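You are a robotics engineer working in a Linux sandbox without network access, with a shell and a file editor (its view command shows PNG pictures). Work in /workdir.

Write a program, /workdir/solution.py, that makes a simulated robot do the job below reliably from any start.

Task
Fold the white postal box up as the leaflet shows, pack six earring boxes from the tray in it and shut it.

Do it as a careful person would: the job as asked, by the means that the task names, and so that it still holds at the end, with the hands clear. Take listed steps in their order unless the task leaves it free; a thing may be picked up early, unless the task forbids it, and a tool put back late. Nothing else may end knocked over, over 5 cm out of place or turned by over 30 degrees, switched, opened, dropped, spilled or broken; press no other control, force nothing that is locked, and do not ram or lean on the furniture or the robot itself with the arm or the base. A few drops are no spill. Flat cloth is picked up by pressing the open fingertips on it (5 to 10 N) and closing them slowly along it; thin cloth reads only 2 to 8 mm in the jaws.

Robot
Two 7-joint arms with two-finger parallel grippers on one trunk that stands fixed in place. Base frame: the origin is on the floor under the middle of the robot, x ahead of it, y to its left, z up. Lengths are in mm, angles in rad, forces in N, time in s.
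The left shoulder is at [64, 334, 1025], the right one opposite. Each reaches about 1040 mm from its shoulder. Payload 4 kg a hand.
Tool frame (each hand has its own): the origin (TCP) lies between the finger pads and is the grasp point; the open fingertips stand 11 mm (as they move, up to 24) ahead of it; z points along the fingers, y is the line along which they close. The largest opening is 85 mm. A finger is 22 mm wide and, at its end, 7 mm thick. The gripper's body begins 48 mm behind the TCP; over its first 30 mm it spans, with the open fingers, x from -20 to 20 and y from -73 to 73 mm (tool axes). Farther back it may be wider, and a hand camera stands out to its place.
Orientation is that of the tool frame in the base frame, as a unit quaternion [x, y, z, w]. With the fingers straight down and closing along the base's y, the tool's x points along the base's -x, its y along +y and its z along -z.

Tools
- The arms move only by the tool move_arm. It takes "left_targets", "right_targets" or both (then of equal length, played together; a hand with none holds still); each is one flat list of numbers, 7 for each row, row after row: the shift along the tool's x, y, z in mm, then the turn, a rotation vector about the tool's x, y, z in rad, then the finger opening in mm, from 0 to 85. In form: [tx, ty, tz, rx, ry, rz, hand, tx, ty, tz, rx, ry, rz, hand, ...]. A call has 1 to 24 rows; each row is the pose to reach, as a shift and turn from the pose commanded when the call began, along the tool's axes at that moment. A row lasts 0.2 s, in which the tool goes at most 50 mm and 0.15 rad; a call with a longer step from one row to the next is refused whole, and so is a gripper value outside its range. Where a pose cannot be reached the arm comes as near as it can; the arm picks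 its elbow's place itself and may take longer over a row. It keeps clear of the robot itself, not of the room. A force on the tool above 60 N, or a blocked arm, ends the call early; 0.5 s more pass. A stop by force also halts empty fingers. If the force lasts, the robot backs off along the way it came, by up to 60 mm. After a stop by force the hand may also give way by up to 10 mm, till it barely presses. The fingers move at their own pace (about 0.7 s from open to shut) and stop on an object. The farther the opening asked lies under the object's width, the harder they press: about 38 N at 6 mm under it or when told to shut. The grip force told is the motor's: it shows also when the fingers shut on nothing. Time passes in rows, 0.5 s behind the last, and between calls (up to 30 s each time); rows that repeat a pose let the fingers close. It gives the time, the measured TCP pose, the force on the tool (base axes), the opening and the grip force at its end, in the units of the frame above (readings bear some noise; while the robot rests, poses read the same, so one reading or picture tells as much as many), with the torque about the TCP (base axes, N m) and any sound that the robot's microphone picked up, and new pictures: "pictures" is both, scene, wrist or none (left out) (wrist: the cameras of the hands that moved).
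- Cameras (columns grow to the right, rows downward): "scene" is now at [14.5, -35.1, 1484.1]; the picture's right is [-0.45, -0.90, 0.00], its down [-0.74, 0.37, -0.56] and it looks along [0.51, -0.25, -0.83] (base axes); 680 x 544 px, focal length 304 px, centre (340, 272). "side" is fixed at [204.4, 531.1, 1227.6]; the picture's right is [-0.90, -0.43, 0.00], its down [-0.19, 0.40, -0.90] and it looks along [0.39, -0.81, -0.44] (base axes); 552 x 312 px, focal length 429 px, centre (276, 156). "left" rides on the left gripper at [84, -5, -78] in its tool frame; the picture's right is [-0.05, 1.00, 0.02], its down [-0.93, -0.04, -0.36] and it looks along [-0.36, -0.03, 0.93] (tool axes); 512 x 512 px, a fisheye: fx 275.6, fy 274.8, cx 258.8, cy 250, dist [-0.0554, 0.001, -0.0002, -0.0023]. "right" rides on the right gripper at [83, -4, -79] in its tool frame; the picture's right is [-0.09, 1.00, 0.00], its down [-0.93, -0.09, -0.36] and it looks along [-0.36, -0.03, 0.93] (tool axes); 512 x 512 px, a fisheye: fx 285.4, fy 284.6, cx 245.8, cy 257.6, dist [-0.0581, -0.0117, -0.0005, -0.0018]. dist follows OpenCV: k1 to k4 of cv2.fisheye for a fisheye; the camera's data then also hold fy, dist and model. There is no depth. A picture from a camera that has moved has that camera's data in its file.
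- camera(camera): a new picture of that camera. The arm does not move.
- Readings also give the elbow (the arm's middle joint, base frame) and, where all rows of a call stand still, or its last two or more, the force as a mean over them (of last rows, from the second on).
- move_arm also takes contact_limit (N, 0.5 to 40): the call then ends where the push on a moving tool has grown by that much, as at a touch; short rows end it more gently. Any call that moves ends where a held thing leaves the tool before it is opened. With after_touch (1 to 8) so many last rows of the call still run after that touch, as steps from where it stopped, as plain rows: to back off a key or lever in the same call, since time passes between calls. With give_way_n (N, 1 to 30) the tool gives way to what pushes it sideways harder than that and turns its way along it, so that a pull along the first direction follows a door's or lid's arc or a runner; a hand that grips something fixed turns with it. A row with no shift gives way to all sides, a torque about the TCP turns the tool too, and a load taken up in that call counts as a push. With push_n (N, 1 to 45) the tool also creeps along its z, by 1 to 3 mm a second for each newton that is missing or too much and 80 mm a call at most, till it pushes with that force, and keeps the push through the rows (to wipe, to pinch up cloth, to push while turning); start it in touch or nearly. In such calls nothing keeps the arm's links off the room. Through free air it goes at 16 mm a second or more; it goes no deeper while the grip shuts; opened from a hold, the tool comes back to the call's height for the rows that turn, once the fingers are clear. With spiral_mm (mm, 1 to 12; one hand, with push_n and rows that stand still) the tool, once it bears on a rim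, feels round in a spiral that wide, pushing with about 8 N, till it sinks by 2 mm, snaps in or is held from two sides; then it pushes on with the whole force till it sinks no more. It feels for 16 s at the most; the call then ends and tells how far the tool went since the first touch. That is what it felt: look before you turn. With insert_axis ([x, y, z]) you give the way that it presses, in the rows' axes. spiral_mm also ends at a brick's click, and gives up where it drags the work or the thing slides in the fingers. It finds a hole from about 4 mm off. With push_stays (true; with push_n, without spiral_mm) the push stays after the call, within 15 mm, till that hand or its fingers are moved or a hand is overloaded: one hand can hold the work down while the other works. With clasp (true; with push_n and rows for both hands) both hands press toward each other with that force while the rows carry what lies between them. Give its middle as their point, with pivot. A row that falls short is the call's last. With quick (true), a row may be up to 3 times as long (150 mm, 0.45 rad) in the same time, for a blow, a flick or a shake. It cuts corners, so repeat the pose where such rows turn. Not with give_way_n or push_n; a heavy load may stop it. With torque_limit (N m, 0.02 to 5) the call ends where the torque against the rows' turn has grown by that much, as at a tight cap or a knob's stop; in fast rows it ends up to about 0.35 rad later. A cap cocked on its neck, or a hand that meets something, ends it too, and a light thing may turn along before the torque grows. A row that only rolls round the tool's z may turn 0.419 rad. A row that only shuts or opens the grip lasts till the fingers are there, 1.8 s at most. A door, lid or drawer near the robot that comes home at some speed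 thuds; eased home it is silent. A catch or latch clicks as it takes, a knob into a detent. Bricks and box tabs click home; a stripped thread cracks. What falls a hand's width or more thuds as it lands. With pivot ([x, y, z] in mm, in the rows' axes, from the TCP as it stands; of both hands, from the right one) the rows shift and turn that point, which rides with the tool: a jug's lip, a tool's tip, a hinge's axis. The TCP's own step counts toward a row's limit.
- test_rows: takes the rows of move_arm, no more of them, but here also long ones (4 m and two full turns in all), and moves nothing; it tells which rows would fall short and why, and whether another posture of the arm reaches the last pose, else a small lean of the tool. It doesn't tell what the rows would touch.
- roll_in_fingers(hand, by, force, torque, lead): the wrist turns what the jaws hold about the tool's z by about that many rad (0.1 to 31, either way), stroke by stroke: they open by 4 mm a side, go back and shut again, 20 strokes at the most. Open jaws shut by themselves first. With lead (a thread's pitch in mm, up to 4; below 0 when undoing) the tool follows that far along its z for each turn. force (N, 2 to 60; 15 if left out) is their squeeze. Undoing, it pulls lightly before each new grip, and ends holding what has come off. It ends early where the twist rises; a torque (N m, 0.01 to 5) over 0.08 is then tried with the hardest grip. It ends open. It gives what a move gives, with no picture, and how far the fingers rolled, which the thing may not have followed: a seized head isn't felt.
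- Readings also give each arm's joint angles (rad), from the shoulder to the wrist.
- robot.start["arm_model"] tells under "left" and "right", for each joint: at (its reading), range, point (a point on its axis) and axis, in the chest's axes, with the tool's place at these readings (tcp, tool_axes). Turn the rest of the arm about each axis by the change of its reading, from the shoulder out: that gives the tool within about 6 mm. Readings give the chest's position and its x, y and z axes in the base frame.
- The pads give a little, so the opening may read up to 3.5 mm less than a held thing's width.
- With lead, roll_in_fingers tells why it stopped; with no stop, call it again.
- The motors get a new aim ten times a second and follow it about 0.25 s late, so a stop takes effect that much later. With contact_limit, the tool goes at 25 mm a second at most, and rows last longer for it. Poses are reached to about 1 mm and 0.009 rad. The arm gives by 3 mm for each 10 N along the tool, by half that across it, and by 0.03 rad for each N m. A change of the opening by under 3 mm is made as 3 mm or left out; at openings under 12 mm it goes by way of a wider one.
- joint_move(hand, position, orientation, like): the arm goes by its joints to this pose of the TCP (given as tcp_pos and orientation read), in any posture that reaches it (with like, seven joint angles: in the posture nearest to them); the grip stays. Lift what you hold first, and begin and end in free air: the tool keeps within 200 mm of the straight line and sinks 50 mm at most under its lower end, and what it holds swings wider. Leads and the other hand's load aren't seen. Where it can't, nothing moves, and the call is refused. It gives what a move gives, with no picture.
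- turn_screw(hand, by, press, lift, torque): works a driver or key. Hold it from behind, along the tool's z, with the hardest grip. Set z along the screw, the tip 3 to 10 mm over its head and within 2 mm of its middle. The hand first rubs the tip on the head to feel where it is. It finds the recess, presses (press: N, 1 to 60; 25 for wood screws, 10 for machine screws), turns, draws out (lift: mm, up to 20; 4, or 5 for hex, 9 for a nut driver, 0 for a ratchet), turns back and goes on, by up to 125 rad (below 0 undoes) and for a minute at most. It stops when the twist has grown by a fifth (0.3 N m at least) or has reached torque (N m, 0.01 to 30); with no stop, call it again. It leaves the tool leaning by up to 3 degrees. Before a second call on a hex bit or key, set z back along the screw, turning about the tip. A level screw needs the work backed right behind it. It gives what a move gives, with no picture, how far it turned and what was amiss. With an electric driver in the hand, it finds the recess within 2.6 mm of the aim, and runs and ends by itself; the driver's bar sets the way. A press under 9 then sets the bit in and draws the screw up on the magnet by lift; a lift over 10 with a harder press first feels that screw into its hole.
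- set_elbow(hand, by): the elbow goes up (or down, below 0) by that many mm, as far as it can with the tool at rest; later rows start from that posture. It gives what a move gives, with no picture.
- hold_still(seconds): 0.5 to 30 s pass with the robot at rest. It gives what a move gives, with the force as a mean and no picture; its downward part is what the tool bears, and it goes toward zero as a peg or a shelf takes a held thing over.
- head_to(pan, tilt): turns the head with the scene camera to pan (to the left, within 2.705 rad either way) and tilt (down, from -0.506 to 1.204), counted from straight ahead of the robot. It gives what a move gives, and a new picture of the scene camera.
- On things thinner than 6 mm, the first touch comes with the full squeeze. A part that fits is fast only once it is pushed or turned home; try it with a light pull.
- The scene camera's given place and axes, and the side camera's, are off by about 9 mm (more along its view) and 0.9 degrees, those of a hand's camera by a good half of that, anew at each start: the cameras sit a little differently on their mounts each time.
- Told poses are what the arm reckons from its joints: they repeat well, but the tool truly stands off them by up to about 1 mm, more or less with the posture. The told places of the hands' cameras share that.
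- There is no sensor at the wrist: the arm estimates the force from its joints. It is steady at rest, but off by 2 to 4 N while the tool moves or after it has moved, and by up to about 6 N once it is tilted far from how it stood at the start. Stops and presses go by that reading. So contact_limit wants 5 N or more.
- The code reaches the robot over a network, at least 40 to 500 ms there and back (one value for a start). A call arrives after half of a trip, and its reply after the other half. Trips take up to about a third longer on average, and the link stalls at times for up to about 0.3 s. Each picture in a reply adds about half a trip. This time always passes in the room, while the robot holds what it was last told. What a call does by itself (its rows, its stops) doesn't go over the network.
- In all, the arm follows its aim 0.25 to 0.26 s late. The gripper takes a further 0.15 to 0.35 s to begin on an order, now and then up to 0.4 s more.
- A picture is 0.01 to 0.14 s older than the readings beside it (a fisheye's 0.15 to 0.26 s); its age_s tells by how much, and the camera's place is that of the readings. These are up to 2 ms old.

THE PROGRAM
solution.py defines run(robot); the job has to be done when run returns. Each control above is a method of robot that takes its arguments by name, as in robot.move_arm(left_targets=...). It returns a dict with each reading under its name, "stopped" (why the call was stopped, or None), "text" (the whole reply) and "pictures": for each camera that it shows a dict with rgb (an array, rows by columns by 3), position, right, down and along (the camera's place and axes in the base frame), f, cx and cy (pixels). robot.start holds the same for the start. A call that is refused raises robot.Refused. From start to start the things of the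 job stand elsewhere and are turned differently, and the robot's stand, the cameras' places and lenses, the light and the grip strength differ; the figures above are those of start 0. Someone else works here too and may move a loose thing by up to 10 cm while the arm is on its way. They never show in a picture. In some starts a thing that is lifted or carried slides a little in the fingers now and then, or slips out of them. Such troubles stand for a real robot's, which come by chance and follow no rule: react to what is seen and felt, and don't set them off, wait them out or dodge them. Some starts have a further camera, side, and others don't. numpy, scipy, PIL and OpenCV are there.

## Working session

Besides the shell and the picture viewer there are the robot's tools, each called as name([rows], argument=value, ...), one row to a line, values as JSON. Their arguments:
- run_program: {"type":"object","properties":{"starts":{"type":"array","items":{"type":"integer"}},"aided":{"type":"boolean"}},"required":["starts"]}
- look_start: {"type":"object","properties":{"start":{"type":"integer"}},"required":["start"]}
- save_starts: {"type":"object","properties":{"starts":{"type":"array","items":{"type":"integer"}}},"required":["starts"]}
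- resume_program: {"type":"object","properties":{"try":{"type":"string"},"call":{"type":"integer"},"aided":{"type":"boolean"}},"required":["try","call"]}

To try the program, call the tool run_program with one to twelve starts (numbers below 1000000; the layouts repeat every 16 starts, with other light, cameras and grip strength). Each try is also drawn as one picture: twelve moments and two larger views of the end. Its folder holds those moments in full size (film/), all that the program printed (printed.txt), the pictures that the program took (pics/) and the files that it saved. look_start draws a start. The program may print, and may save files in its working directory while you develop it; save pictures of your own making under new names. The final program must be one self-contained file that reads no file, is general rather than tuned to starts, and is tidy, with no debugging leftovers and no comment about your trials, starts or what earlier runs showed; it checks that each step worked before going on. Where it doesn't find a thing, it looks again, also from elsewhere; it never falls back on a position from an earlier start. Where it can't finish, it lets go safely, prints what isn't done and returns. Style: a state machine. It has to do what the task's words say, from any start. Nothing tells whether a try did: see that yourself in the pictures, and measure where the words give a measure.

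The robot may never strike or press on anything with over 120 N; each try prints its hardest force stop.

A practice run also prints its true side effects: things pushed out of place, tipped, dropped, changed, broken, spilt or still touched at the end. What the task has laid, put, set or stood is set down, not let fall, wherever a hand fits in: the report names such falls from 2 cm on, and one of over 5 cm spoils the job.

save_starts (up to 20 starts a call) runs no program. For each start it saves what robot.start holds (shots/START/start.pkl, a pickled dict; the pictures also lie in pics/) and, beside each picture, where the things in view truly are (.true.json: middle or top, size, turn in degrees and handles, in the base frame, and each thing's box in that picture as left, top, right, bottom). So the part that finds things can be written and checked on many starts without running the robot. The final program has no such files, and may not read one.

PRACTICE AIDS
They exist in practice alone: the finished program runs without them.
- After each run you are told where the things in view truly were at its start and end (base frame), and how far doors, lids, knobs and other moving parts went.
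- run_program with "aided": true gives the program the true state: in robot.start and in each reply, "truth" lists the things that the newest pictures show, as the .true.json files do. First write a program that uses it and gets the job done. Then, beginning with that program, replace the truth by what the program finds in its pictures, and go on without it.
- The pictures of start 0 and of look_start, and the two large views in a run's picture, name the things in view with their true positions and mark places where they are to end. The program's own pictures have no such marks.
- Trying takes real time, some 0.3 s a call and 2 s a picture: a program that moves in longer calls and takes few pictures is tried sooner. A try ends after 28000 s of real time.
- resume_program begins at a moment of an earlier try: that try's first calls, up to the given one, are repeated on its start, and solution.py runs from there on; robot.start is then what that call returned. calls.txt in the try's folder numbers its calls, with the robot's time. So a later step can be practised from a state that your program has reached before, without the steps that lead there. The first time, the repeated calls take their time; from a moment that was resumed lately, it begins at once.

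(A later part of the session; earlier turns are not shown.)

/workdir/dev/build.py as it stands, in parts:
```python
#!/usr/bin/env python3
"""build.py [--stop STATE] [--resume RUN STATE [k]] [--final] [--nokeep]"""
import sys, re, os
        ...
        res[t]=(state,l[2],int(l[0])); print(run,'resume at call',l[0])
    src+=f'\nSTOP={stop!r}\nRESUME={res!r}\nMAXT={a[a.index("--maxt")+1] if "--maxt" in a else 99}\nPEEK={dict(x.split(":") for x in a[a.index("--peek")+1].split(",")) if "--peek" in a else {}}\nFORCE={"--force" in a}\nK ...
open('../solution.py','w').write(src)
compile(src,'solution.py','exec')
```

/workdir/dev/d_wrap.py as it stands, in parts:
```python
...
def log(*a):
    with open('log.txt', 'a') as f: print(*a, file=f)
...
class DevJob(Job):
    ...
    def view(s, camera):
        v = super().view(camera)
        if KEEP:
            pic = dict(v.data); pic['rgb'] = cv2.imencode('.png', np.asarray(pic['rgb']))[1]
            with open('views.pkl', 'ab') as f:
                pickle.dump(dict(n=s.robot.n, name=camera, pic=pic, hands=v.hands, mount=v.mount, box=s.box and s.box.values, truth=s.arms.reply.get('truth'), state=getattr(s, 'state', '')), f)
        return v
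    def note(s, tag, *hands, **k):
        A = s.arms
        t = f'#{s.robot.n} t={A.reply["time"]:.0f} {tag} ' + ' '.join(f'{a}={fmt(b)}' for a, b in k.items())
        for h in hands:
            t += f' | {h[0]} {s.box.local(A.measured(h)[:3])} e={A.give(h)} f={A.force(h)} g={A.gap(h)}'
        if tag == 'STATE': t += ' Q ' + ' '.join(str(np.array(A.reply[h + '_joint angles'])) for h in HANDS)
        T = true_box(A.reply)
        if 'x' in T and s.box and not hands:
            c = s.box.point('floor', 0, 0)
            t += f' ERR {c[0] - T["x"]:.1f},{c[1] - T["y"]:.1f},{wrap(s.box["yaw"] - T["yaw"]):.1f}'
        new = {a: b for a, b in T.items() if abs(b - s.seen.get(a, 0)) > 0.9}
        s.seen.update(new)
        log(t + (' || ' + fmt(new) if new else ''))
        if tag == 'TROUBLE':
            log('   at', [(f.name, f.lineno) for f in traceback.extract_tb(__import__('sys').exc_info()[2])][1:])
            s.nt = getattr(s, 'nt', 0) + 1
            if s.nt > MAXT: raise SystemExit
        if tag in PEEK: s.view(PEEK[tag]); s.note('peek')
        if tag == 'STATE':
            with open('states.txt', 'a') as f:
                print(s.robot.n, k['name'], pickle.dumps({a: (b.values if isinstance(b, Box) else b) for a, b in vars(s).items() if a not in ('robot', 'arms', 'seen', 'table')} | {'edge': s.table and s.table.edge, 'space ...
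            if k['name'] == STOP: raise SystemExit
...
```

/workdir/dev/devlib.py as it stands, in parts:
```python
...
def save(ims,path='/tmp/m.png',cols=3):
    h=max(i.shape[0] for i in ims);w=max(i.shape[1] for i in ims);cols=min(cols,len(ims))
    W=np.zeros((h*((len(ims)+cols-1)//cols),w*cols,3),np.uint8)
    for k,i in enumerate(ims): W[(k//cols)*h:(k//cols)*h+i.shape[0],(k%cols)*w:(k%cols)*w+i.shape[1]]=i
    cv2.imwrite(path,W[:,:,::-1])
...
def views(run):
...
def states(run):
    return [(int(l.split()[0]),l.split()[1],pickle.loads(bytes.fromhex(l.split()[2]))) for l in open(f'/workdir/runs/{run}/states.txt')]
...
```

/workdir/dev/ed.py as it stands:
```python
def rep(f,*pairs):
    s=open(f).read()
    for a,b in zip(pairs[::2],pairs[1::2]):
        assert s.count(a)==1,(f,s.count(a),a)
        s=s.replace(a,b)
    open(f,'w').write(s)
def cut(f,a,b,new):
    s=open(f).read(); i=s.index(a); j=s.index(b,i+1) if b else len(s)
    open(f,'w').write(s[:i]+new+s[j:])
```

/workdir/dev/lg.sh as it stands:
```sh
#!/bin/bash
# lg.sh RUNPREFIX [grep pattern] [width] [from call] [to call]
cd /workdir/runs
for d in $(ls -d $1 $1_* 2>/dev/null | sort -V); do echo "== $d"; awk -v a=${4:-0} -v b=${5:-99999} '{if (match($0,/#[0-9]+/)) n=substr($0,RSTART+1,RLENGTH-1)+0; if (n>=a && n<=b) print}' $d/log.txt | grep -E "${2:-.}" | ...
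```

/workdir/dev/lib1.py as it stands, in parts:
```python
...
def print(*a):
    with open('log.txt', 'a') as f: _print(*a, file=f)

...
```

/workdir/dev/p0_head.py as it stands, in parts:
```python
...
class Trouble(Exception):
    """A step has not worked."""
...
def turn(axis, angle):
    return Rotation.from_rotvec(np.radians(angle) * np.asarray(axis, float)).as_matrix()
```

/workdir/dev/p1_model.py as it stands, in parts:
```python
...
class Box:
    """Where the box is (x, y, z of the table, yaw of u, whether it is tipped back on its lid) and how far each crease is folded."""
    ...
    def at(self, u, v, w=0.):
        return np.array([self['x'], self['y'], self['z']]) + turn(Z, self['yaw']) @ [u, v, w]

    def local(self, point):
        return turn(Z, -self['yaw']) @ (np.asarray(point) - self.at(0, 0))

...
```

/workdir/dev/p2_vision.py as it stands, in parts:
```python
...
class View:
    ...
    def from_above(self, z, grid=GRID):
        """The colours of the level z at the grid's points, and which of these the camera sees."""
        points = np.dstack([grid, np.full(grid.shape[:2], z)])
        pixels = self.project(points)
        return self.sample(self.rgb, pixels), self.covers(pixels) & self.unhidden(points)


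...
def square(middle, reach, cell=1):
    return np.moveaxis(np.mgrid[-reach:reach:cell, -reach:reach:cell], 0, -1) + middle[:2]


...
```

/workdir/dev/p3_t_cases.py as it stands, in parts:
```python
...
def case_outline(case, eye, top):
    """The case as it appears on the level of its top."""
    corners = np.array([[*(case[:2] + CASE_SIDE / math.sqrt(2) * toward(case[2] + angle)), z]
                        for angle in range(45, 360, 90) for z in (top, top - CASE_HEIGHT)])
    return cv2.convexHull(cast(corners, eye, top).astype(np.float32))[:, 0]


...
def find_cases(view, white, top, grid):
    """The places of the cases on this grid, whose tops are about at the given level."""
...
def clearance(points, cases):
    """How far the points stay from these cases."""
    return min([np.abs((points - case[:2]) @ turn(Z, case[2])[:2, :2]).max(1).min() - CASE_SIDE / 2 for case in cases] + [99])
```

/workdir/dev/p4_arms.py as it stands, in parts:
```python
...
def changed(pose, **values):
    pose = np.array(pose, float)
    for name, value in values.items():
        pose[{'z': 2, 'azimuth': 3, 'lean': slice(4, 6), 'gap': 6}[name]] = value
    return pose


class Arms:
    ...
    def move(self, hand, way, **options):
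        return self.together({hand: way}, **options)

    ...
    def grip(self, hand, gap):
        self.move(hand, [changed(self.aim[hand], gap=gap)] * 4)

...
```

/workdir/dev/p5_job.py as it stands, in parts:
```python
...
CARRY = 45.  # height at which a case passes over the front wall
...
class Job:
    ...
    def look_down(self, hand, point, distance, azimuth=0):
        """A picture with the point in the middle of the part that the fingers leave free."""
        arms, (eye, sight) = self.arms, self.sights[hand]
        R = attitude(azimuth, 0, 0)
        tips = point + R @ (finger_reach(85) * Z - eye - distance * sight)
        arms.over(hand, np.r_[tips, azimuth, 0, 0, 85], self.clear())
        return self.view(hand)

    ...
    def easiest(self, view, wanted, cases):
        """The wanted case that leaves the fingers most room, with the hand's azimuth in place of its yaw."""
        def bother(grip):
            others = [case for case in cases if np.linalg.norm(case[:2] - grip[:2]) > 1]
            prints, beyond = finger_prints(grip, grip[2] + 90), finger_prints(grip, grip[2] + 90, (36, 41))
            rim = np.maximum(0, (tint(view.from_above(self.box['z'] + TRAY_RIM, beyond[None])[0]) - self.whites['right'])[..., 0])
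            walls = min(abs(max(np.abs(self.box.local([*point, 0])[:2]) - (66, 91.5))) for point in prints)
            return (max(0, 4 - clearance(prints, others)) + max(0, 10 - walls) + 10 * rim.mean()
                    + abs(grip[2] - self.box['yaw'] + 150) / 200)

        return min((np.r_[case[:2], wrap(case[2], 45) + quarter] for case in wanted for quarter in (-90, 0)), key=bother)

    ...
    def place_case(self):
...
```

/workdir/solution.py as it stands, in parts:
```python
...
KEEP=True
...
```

View /tmp/leaf.png

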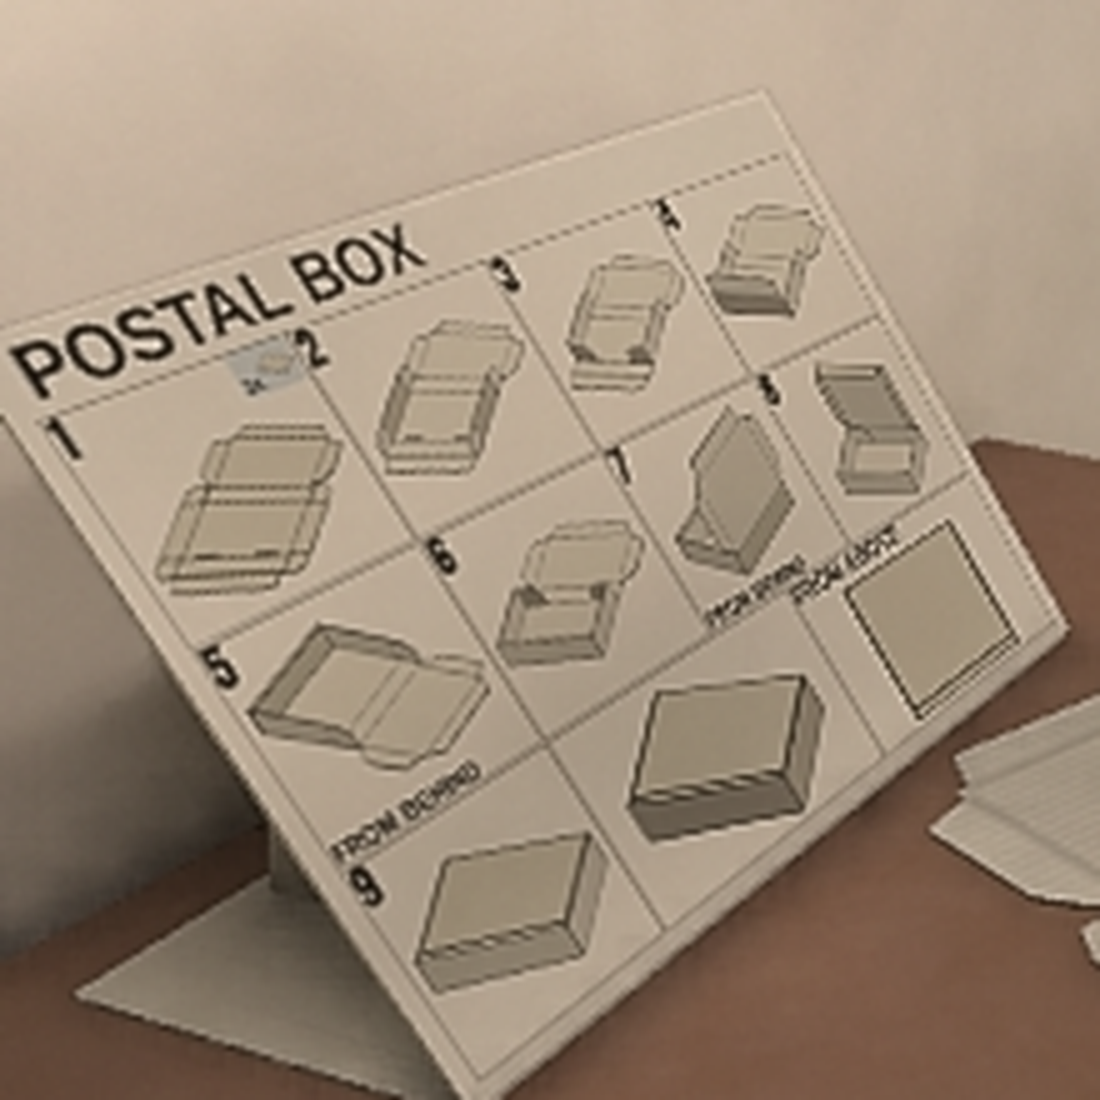

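View /workdir/runs/075_start209/film.png

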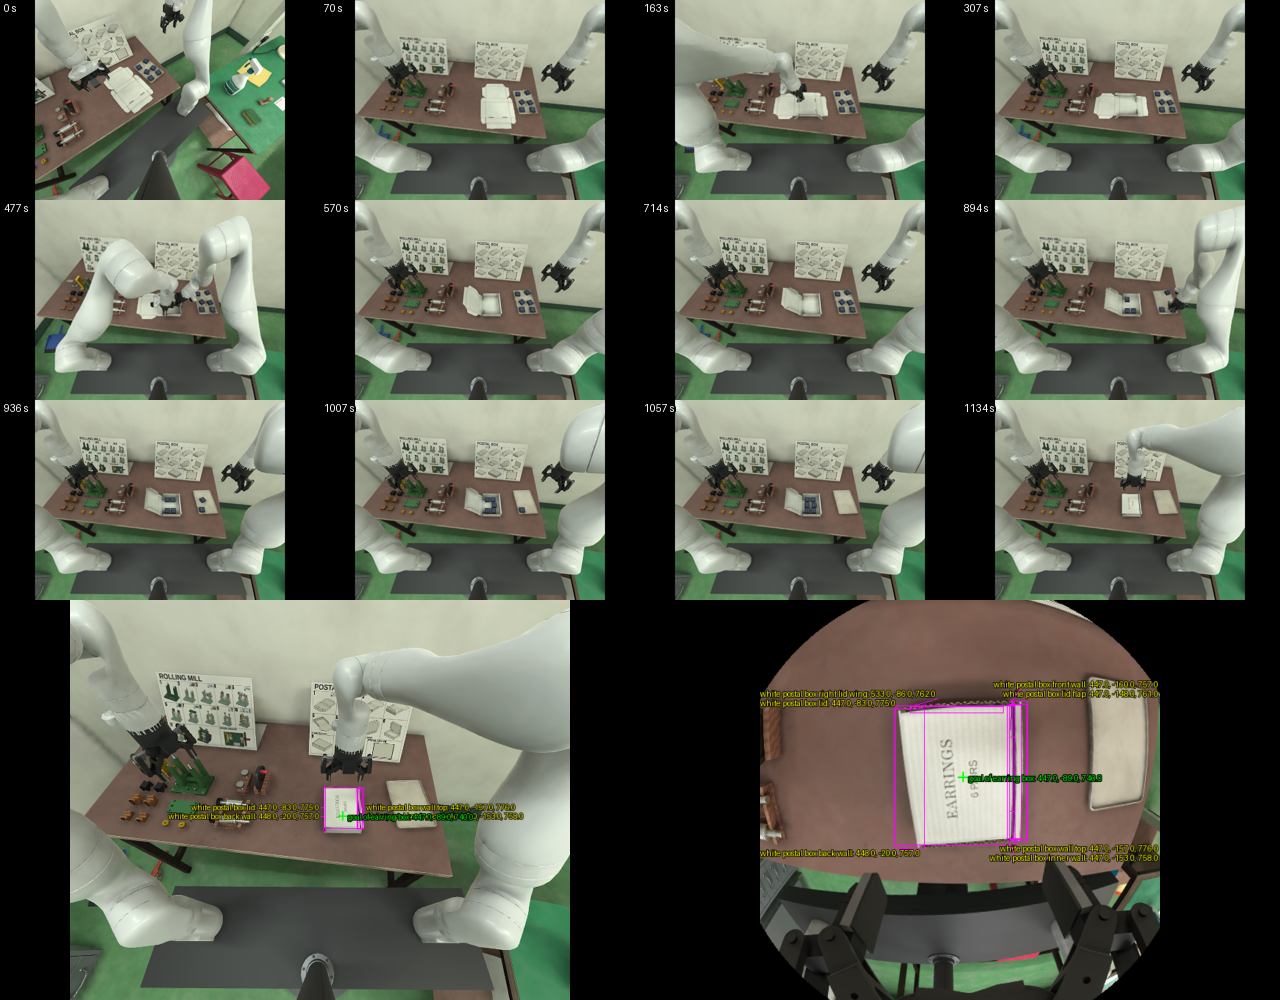

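```bash
cd /workdir/dev && grep -B4 "slipped out" ../runs/0[45]*/log.txt | sed -E 's/ +/ /g' | cut -c1-190 | head -8; cat > stat.py <<'E'
import sys,glob,re,collections,numpy as np
np.set_printoptions(suppress=True,precision=2,linewidth=200)
D=collections.defaultdict(list)
for p in sys.argv[1:]:
  for f in glob.glob(f'/workdir/runs/{p}_*/log.txt'):
    st=None
    for l in open(f):
        m=re.search(r'STATE name=(\w+)',l)
        if m: st=m[1]
        m=re.search(r'confirm share=([\d.]+) moved=([\d.]+)',l)
        if m: D[st,'confirm'].append(float(m[1])); D[st,'moved'].append(float(m[2]))
        m=re.search(r'inspect shares=\[([^]]*)\] angles=\{([^}]*)\}',l)
        if m:
            D[st,'inspect'].append(max(map(float,m[1].split(','))))
            for kv in m[2].split(): k,v=kv.split('='); D[st,k[1:] if k[0] in 'lr' and k!='lid' else k].append(float(v))
by=collections.defaultdict(list)
for (st,k),v in D.items():
    v=np.sort(v); by[st].append(f'{k} {v[:2]}' if k in('confirm','inspect') else f'{k} {v[-2:]}' if k=='moved' else f'{k} {v[0]:.0f},{v[1]:.0f}..{v[-2]:.0f},{v[-1]:.0f}')
for st in by: print(st,'; '.join(by[st]))
E
python3 stat.py 075 072
```

```text
../runs/051_start11/log.txt-#440 t=927 gripped force=7.6 | r [-293.5 -67.9 6.1] e=[-0.2 0.8 0.3] f=[-0.6 -1.1 -0.4] g=39.3
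../runs/051_start11/log.txt-#440 t=927 STATE name=place_case ERR -0.1,0.1,-0.1
../runs/051_start11/log.txt- #442 note: ['stopped in row 8 (right hand): the held thing left the tool; the commanded pose is now the measured one']
../runs/051_start11/log.txt-#443 t=932 carried force=0.10 | r [-17.2 49.7 46.6] e=[ 0.3 -1.2 -0.2] f=[ 0.5 -0.9 0.5] g=35.2
../runs/051_start11/log.txt:#443 t=932 TROUBLE text=the earring box has slipped out ERR -0.1,0.1,-0.1
fold_first_side confirm [0.05 0.05]; moved [1.94 2.  ]; inspect [0.62 0.65]; s 87,91..95,96; fe -41,-41..9,10; be -42,-42..-23,-13
fold_second_side confirm [0.66 0.69]; moved [2.3 2.4]; inspect [0.62 0.63]; s 86,86..95,96; fe -42,-41..-9,5; be -40,-37..-10,3
fold_front_ears confirm [0.72 0.74]; moved [1.33 1.47]; inspect [0.62 0.63]; s 86,86..97,97; fe 92,93..98,99
raise_front confirm [0.68 0.69]; moved [1.51 2.6 ]; inspect [0.61 0.63]; front 40,40..42,42; inner -2,-2..-1,0; s 86,86..94,97
roll_front confirm [0.7  0.72]; moved [1.32 2.7 ]
lock_front inspect [0.52 0.56]; front 84,84..88,89
fold_back_ears confirm [0.7 0.7]; moved [3.2 4.4]; inspect [0.6  0.62]; s 87,87..95,97; be 96,96..106,106
raise_back confirm [0.73 0.78]; moved [2.4 3. ]; inspect [0.63 0.66]; back 42,42..44,44; lid 6,6..7,7
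fold_far_wing confirm [0.72 0.79]; moved [2.6 3.5]; inspect [0.6  0.61]; back 37,37..39,40; w 96,96..99,99
fold_near_wing confirm [0.65 0.72]; moved [3.4 3.4]; inspect [0.39 0.53]; back 38,38..40,40; w 98,98..104,105
fold_tuck confirm [0.53 0.63]; moved [1.76 1.95]; inspect [0.52 0.53]; back 36,37..40,40; tuck 50,50..60,61
pick_case inspect [0.47 0.47]
place_case confirm [0.   0.58]; moved [2.9 3. ]
shut_lid inspect [0.45 0.47]; back 37,38..41,42; lid 3,3..6,7; confirm [0.47 0.59]; moved [2.3 3.3]
check_lid inspect [0.16 0.31]; lid 82,83..100,100; confirm [0.73 0.74]; moved [1.93 5.9 ]
recover confirm [0.67]; moved [3.]; inspect [0.62]
```

```bash
cd /workdir/dev && python3 - <<'E'
exec(open('devlib.py').read())
V=views('075_start216')
for d in V:
    t=[t for t in d['truth'] if t['name']=='tray']
    if t: print(t[0]); print([t for t in d['truth'] if t['name']=='earring box'][0]); break
print([(n,s) for n,s,_ in states('075_start216') if 'case' in s or 'lid' in s])
print([(d['n'],d['name'][0]) for d in V if 350<d['n']<420])
E
grep "count\| case " ../runs/075_start216/log.txt | head -3 | cut -c1-150
```

```text
{'name': 'tray', 'centre': [604.0, -342.0, 739.0], 'size': [150.0, 222.0, 11.0], 'yaw': -100.0, 'tilt': 0, 'foot_top_z': [734.0, 745.0]}
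{'name': 'earring box', 'centre': [539.0, -295.0, 746.0], 'size': [39.0, 39.0, 16.0], 'yaw': -64.0, 'tilt': 0, 'foot_top_z': [738.0, 754.0]}
[(340, 'pick_case'), (362, 'place_case'), (374, 'pick_case'), (391, 'place_case'), (403, 'pick_case'), (421, 'place_case'), (433, 'pick_case'), (451, 'place_case'), (463, 'pick_case'), (481, 'place_case'), (493, 'pick_case'), (511, 'place_case'), (523, 'pick_case'), (527, 'shut_lid'), (557, 'check_lid')]
[(351, 'r'), (356, 'r'), (366, 'r'), (378, 'r'), (381, 'r'), (386, 'r'), (395, 'r'), (407, 'r'), (410, 'r'), (415, 'r')]
#344 t=795 count inside=[] ERR -1.1,0.2,0.9
#356 t=815 case grip=[ 607.6 -366.4  -79.6] case=[ 607.3 -364.3   11. ] misfit=0.13 ERR -1.1,0.2,0.9
#378 t=846 count inside=[[30.0, 52.0, 1.0]] ERR -0.8,0.2,0.9
```

```bash
cd /workdir/dev && python3 - <<'E'
from ed import *
rep('d_wrap.py','''    def note(s, tag''','''    def place_case(s):
        if not DROPS or DROPS[0][0] > s.packed: return super().place_case()
        _, kind, a, b, az = DROPS.pop(0); A = s.arms
        pose = s.pose('right', (a, b, CARRY + s.taken[1]), az, gap=A.aim['right'][6])
        if kind == 'tray':
            t = s.tray; pose[:2] = t['centre'][:2] + turn(Z, t['yaw'] % 180)[:2, :2] @ (a, b)
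        if kind == 'case':
            pose[:2] = np.add(max((c for c in s.loose if np.linalg.norm(c - A.aim['right'][:2]) > 20 and c[1] < s.tray['centre'][1] + 80), key=lambda c: c[1]), (a, b))
        A.move('right', changed(A.aim['right'], z=pose[2]), step=15); A.move('right', pose, step=30); A.grip('right', 50)
        s.look_down('right', pose[:3] - 40 * Z, 290); s.note('dropped', kind=kind, a=a)
        raise Trouble('forced drop')
    def note(s, tag''',
'''        if KEEP:
''','''        for t in s.arms.reply.get('truth', []):
            if t['name'] == 'tray': s.tray = t
        cs = [t for t in s.arms.reply.get('truth', []) if t['name'] == 'earring box']
        s.loose = [np.array(t['centre'][:2]) for t in cs]
        odd = s.box and [(s.box.local(t['centre']).round().tolist(), t['tilt']) for t in cs if t['tilt'] > 3 or t['centre'][2] > s.box['z'] + 20]
        if odd and camera == 'right' and s.table: log(f'  #{s.robot.n} odd', odd)
        if KEEP:
''')
rep('build.py','\\nFORCE={"--force" in a}','\\nDROPS=[{a[a.index("--drops")+1] if "--drops" in a else ""}]')
E
./build.py --resume 075_start216 pick_case --stop shut_lid --maxt 14 --drops "(0,'tray',82,0,-150),(1,'tray',66,0,-120),(2,'box',-76,20,-160),(3,'box',-57,-45,-170)"
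```

```text
075_start216 resume at call 340
```

resume_program(try="075_start216", call=340, aided=true)

```text
start 216: the program ran to its end; ended at 1110 s after 218 calls; force stops 0; side effects: none; picture: runs/076_start216/film.png
truly, at the start (base frame, mm): white postal box middle [513.0, -67.0, 735.0], turned -105.0 degrees; earring box middle [539.0, -295.0, 746.0], turned -64.0 degrees; white postal box inside top [515.0, -67.0, 737.0], turned -105.0 degrees; earring box middle [672.0, -381.0, 746.0], turned -88.0 degrees; earring box middle [608.0, -366.0, 746.0], turned 10.0 degrees; earring box middle [599.0, -297.0, 746.0], turned 29.0 degrees; earring box middle [692.0, -311.0, 746.0], turned -168.0 degrees; earring box middle [540.0, -363.0, 746.0], turned 76.0 degrees; white postal box inner wall middle [387.0, -34.0, 735.0], turned to 0.0 degrees (shut 90.0, open 0.0); white postal box wall top middle [407.0, -39.0, 735.0], turned to -0.0 degrees (shut 90.0, open 0.0); white postal box left front ear middle [456.0, 62.0, 735.0], turned to 0.0 degrees (shut 90.0, open 0.0); white postal box front wall middle [428.0, -45.0, 735.0], turned to -0.0 degrees (shut 90.0, open 0.0); white postal box left side middle [541.0, 40.0, 735.0], turned to 0.0 degrees (shut 90.0, open 0.0); white postal box right front ear middle [400.0, -151.0, 735.0], turned to 0.0 degrees (shut 90.0, open 0.0); tray middle [604.0, -342.0, 739.0], turned -100.0 degrees; white postal box right side middle [486.0, -174.0, 735.0], turned to 0.0 degrees (shut 90.0, open 0.0)
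truly, at the end (base frame, mm): white postal box middle [451.0, -58.0, 735.0], turned -1.0 degrees; earring box middle [629.0, -253.0, 748.0], turned 54.0 degrees; white postal box inside top [451.0, -56.0, 737.0], turned -1.0 degrees; earring box middle [399.0, -28.0, 745.0], turned -1.0 degrees; earring box middle [613.0, -275.0, 767.0], turned -122.0 degrees; earring box middle [500.0, -29.0, 745.0], turned 180.0 degrees; earring box middle [692.0, -311.0, 746.0], turned -168.0 degrees; earring box middle [599.0, -298.0, 746.0], turned 30.0 degrees; grooved roller middle [442.0, 354.0, 762.0], turned -95.0 degrees; plain roller middle [513.0, 356.0, 762.0], turned -95.0 degrees; white postal box lid flap middle [453.0, 129.0, 863.0], turned to 53.6 degrees (shut 90.0, open 0.0); pressure screw middle [591.0, 344.0, 763.0], turned -95.0 degrees; bridge nut middle [427.0, 538.0, 741.0], turned -95.0 degrees; hand wheel middle [620.0, 252.0, 791.0], turned 85.0 degrees; pressure screw middle [652.0, 338.0, 763.0], turned -95.0 degrees; bridge plate middle [505.0, 563.0, 740.0], turned -95.0 degrees
truly, parts that move: white postal box inner wall turns from 90 (shut) to 0 (open) degrees: 0 at the start, 0 to 109.1 on the way, 90.5 at the end; white postal box wall top turns from 90 (shut) to 0 (open) degrees: -0 at the start, -0 to 98.1 on the way, 88.4 at the end; white postal box left front ear turns from 90 (shut) to 0 (open) degrees: 0 at the start, -66 to 159.2 on the way, 89.5 at the end; white postal box front wall turns from 90 (shut) to 0 (open) degrees: -0 at the start, -0 to 91.6 on the way, 89.2 at the end; white postal box left side turns from 90 (shut) to 0 (open) degrees: 0 at the start, 0 to 156.4 on the way, 90.3 at the end; white postal box right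 front ear turns from 90 (shut) to 0 (open) degrees: 0 at the start, -31.1 to 158.7 on the way, 89.4 at the end; white postal box right side turns from 90 (shut) to 0 (open) degrees: 0 at the start, 0 to 147 on the way, 88.8 at the end; white postal box left back ear turns from 90 (shut) to 0 (open) degrees: 0 at the start, -65.9 to 172 on the way, 102.5 at the end
place_case: forced drop
place_case: forced drop
pick_case: the fingers do not get beside the earring box
pick_case: the earring box has moved
pick_case: the fingers do not get beside the earring box
pick_case: the earring box has moved
pick_case: the earring box has moved
Not done: pick case, place case, shut lid, check lid. 2 of six earring boxes are packed.
```

```bash
cd /workdir/dev && ./lg.sh 076 'odd|dropped|TROUBLE|FAIL|count|gripped|down' 130 | sed -E 's/ ERR.*//; s/e=.* g=/g=/' | uniq -f2
```

```text
== 076_start216
#344 count inside=[]
#362 gripped forcg=39.4
 #368 odd [([-201, -177, 17], 18)]
#368 dropped kind=tray a=82
#368 TROUBLE text=forced drop
 #378 odd [([-200, -177, 17], 18)]
#378 count inside=[]
 #381 odd [([-202, -176, 17], 18)]
#391 gripped forcg=39.4
 #395 odd [([-201, -176, 16], 18), ([28, 50, 55], 0)]
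#400 down | r [29.3 49.8 4.5] g=38.6
 #407 odd [([-202, -178, 16], 18)]
#407 count inside=[[30, 52, -1]]
 #410 odd [([-200, -177, 16], 18)]
#420 gripped forcg=38.6
 #426 odd [([-195, -179, 15], 15), ([-218, -165, 35], 13)]
#426 dropped kind=tray a=66
#426 TROUBLE text=forced drop
 #436 odd [([-194, -178, 15], 15), ([-217, -165, 35], 13)]
#436 count inside=[[31, 51, 0]]
 #439 odd [([-196, -179, 15], 15), ([-219, -165, 35], 13)]
#450 gripped forcg=38.6
 #454 odd [([-196, -179, 15], 15), ([-219, -165, 35], 13), ([27, -49, 53], 0)]
#459 down | r [29.5 -50.3 4.9] g=38.6
 #466 odd [([-196, -180, 15], 15), ([-219, -166, 35], 13)]
#466 count inside=[[30, -49, 2], [30, 52, -1]]
 #469 odd [([-194, -180, 15], 15), ([-218, -166, 35], 13)]
#478 TROUBLE text=the fingers do not get beside the earring box
 #489 odd [([-195, -178, 15], 15), ([-218, -163, 34], 12)]
#489 count inside=[[31, 51, 1], [30, -50, 1]]
 #492 odd [([-195, -180, 15], 15), ([-218, -165, 34], 12)]
#496 TROUBLE text=the earring box has moved
 #507 odd [([-195, -178, 15], 15), ([-218, -163, 34], 12)]
#507 count inside=[[31, 51, -1], [30, -51, -0]]
 #510 odd [([-195, -180, 15], 15), ([-218, -165, 34], 12)]
#518 TROUBLE text=the fingers do not get beside the earring box
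 #529 odd [([-195, -179, 15], 15), ([-217, -163, 34], 12)]
#529 count inside=[[30, 50, 1], [29, -51, 1]]
 #532 odd [([-196, -179, 15], 15), ([-218, -163, 34], 12)]
#537 TROUBLE text=the earring box has moved
 #548 odd [([-194, -179, 15], 15), ([-216, -163, 34], 12)]
#548 count inside=[[30, -51, -1], [30, 50, -0]]
 #551 odd [([-195, -181, 15], 15), ([-217, -165, 34], 12)]
#556 TROUBLE text=the earring box has moved
```

```bash
cd /workdir/dev && cat > tp.py <<'E'
import sys
exec(open('/workdir/dev/devlib.py').read())
run=sys.argv[1]; V=views(run); S=states(run)[-1][2]; ims=[]
u,v=map(float,sys.argv[2].split(','))
for n in map(int,sys.argv[3:]):
    d=min(V,key=lambda d:abs(d['n']-n)); box=Box(**d['box']); top=box['z']+20
    mid=box.at(u,v); g=square(mid,100,0.4)
    rgb,_=d['view'].from_above(top,g); im=np.clip(rgb*1.5,0,255).astype(np.uint8)
    cs=find_cases(d['view'],S['whites']['right'],top,square(mid,130)); print(n,find_cases.debug)
    for c in cs: cv2.polylines(im,[np.round((case_outline(c,d['view'].eye,top)-g[0,0])/0.4)[:,::-1].astype(np.int32)],True,(255,0,0))
    ims.append(im)
save(ims)
E
python3 tp.py 076_start216 -210,-150 381 469 496
```

```text
381 [0.11 0.06 0.14 0.11 0.07 0.07]
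469 [0.05 0.25 0.25]
496 [0.12 0.17 0.28]
```

View /tmp/m.png

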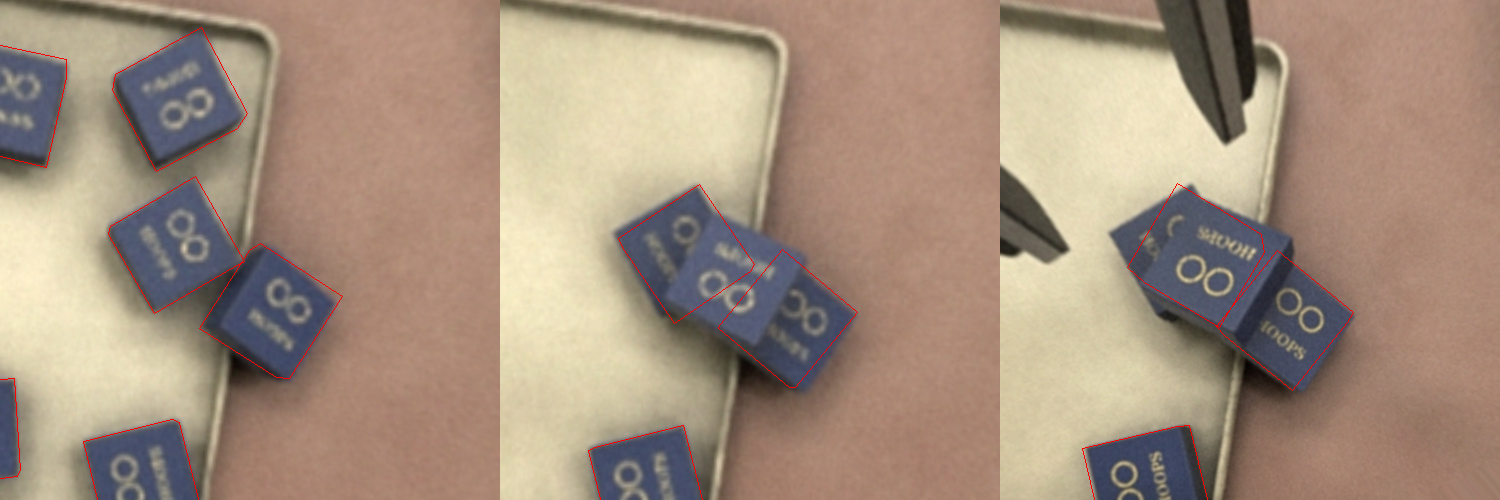

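```bash
cd /workdir/dev && python3 - <<'E'
from ed import *
rep('p5_job.py','''            return (max(0, 4 - clearance(prints, others)) + max(0, 10 - walls) + 10 * rim.mean()
                    + abs(grip[2] - self.box['yaw'] + 150) / 200)
''','''            way = np.linspace(grip[:2], self.box.at(0, 0)[:2], 30)
            return (max(0, 4 - clearance(prints, others)) + max(0, 10 - walls) + 10 * rim.mean()
                    + max(0, 1 - clearance(way, others) / 20) + abs(grip[2] - self.box['yaw'] + 150) / 200)
''','"""The wanted case that leaves the fingers most room, with the hand\'s azimuth in place of its yaw."""','"""The wanted case with most room for the fingers and a free way, with the hand\'s azimuth in place of its yaw."""')
E
./build.py --resume 075_start216 pick_case --stop shut_lid --maxt 14 --drops "(1,'box',-76,20,-160),(2,'tray',82,0,-150),(3,'tray',64,0,-120),(3,'box',-57,-45,-170)"
```

```text
075_start216 resume at call 340
```

resume_program(try="075_start216", call=340, aided=true)

```text
start 216: the program ran to its end; ended at 981 s after 129 calls; force stops 0; side effects: none; picture: runs/077_start216/film.png
truly, at the start (base frame, mm): white postal box middle [513.0, -67.0, 735.0], turned -105.0 degrees; earring box middle [539.0, -295.0, 746.0], turned -64.0 degrees; white postal box inside top [515.0, -67.0, 737.0], turned -105.0 degrees; earring box middle [672.0, -381.0, 746.0], turned -88.0 degrees; earring box middle [608.0, -366.0, 746.0], turned 10.0 degrees; earring box middle [599.0, -297.0, 746.0], turned 29.0 degrees; earring box middle [692.0, -311.0, 746.0], turned -168.0 degrees; earring box middle [540.0, -363.0, 746.0], turned 76.0 degrees; white postal box inner wall middle [387.0, -34.0, 735.0],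 turned to 0.0 degrees (shut 90.0, open 0.0); white postal box wall top middle [407.0, -39.0, 735.0], turned to -0.0 degrees (shut 90.0, open 0.0); white postal box left front ear middle [456.0, 62.0, 735.0], turned to 0.0 degrees (shut 90.0, open 0.0); white postal box front wall middle [428.0, -45.0, 735.0], turned to -0.0 degrees (shut 90.0, open 0.0); white postal box left side middle [541.0, 40.0, 735.0], turned to 0.0 degrees (shut 90.0, open 0.0); white postal box right front ear middle [400.0, -151.0, 735.0], turned to 0.0 degrees (shut 90.0, open 0.0); tray middle [604.0, -342.0, 739.0], turned -100.0 degrees; white postal box right side middle [486.0, -174.0, 735.0], turned to 0.0 degrees (shut 90.0, open 0.0)
truly, at the end (base frame, mm): white postal box middle [450.0, -113.0, 736.0], turned 1.0 degrees; earring box middle [401.0, -131.0, 746.0], turned -180.0 degrees; white postal box inside top [450.0, -111.0, 738.0], turned 1.0 degrees; earring box middle [439.0, -212.0, 742.0], turned 1.0 degrees; earring box middle [608.0, -366.0, 746.0], turned 10.0 degrees; earring box middle [540.0, -363.0, 746.0], turned 76.0 degrees; earring box middle [692.0, -311.0, 746.0], turned -168.0 degrees; earring box middle [672.0, -381.0, 746.0], turned -88.0 degrees; grooved roller middle [442.0, 354.0, 762.0], turned -95.0 degrees; plain roller middle [513.0, 356.0, 762.0], turned -95.0 degrees; pressure screw middle [591.0, 344.0, 763.0], turned -95.0 degrees; white postal box wall top middle [451.0, -202.0, 771.0], turned to 56.7 degrees (shut 90.0, open 0.0); bridge nut middle [427.0, 538.0, 741.0], turned -95.0 degrees; white postal box inner wall middle [451.0, -182.0, 775.0], turned to 64.6 degrees (shut 90.0, open 0.0); hand wheel middle [620.0, 252.0, 791.0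], turned 85.0 degrees; white postal box front wall middle [451.0, -193.0, 752.0], turned to 54.6 degrees (shut 90.0, open 0.0)
truly, parts that move: white postal box inner wall turns from 90 (shut) to 0 (open) degrees: 0 at the start, 0 to 103.1 on the way, 64.6 at the end; white postal box wall top turns from 90 (shut) to 0 (open) degrees: -0 at the start, -0 to 88.4 on the way, 56.7 at the end; white postal box left front ear turns from 90 (shut) to 0 (open) degrees: 0 at the start, 0 to 0 on the way, 0 at the end; white postal box front wall turns from 90 (shut) to 0 (open) degrees: -0 at the start, -0 to 89.6 on the way, 54.6 at the end; white postal box left side turns from 90 (shut) to 0 (open) degrees: 0 at the start, 0 to 90.3 on the way, 90.3 at the end; white postal box right front ear turns from 90 (shut) to 0 (open) degrees: 0 at the start, 0 to 89.5 on the way, 87.9 at the end; white postal box right side turns from 90 (shut) to 0 (open) degrees: 0 at the start, 0 to 88.9 on the way, 87.6 at the end; white postal box lid flap turns from 90 (shut) to 0 (open) degrees: 53.6 at the start, 53.4 to 53.6 on the way, 53.4 at the end
place_case: forced drop
recover: something is in the way of the right hand
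pick_case: the box is not as expected
recover: the box is not in sight
recover: the box is not in sight
recover: the box is not in sight
recover: the box is not in sight
Not done: pick case, place case, shut lid, check lid. 1 of six earring boxes are packed.
```

```bash
cd /workdir/dev && ./lg.sh 077 'odd|dropped|TROUBLE|FAIL|count|gripped|down' 130 | sed -E 's/ ERR.*//; s/ e=.* g=/ g=/' | grep -v "5[0-9]\], 0)\]\|forced" | uniq -f2
```

```text
== 077_start216
#344 count inside=[]
#362 gripped force=15.6 | r [-237.5 -87.4 5.5] g=39.4
#371 down | r [28.8 50.2 4.2] g=39.4
#378 count inside=[[29, 52, -0]]
#391 gripped force=16.7 | r [-237.7 -148.5 9.9] g=38.6
 #397 odd [([-88, 16, 20], 90)]
#397 dropped kind=box a=-76
 #408 odd [([-88, 17, 20], 90)]
#409 TROUBLE text=something is in the way of the right hand
 #421 odd [([-87, 15, 22], 62)]
#432 TROUBLE text=the box is not as expected
#442 TROUBLE text=the box is not in sight
```

```bash
cd /workdir/dev && ls && wc -l p*.py && cat build.py
```

```text
build.py
d_wrap.py
devlib.py
e1.py
e2.py
e3.py
e4.py
e5.py
e6.py
e7.py
ed.py
last.sh
lg.sh
lib0.py
lib1.py
lib2.py
mont.py
p0_head.py
p1_model.py
p2_vision.py
p3_search.py
p3_t_cases.py
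p4_arms.py
p5_job.py
peek.py
stat.py
sv.py
t1.py
t2.py
t3.py
t4.py
t5.py
t6.py
t7.py
t8.py
t9.py
ta.py
tc.py
tp.py
tq.py
tr.py
vis0.py
   52 p0_head.py
  142 p1_model.py
  240 p2_vision.py
   93 p3_search.py
   66 p3_t_cases.py
  191 p4_arms.py
  819 p5_job.py
   14 peek.py
 1617 total
#!/usr/bin/env python3
"""build.py [--stop STATE] [--resume RUN STATE [k]] [--final] [--nokeep]"""
import sys, re, os
os.chdir('/workdir/dev')
a=sys.argv[1:]
src=''.join(open(f).read() for f in sorted(os.listdir('.')) if re.match(r'p\d_.*\.py$',f))
if '--final' in a:
    src=re.sub(r"    def note\(self.*\n        pass\n\n","",src)
    src=re.sub(r"(?m)^ *self\.note\(.*\n","",src)
    src=re.sub(r"(?m)^.*# dev$\n","",src)
else:
    stop=a[a.index('--stop')+1] if '--stop' in a else None
    res={}
    for i in [i for i,x in enumerate(a) if x=='--resume']:
        run,state=a[i+1],a[i+2]
        k=int(a[i+3]) if len(a)>i+3 and a[i+3].isdigit() else 0
        l=[l.split() for l in open(f'../runs/{run}/states.txt') if l.split()[1]==state][k]
        t=[int(re.search(r't=(\d+)',x)[1]) for x in open(f'../runs/{run}/log.txt') if x.startswith(f'#{l[0]} t=')][0]
        res[t]=(state,l[2],int(l[0])); print(run,'resume at call',l[0])
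    src+=f'\nSTOP={stop!r}\nRESUME={res!r}\nMAXT={a[a.index("--maxt")+1] if "--maxt" in a else 99}\nPEEK={dict(x.split(":") for x in a[a.index("--peek")+1].split(",")) if "--peek" in a else {}}\nDROPS=[{a[a.index("--drops")+1] if "--drops" in a else ""}]\nKEEP={"--nokeep" not in a}\n'+open('d_wrap.py').read()
open('../solution.py','w').write(src)
compile(src,'solution.py','exec')
```

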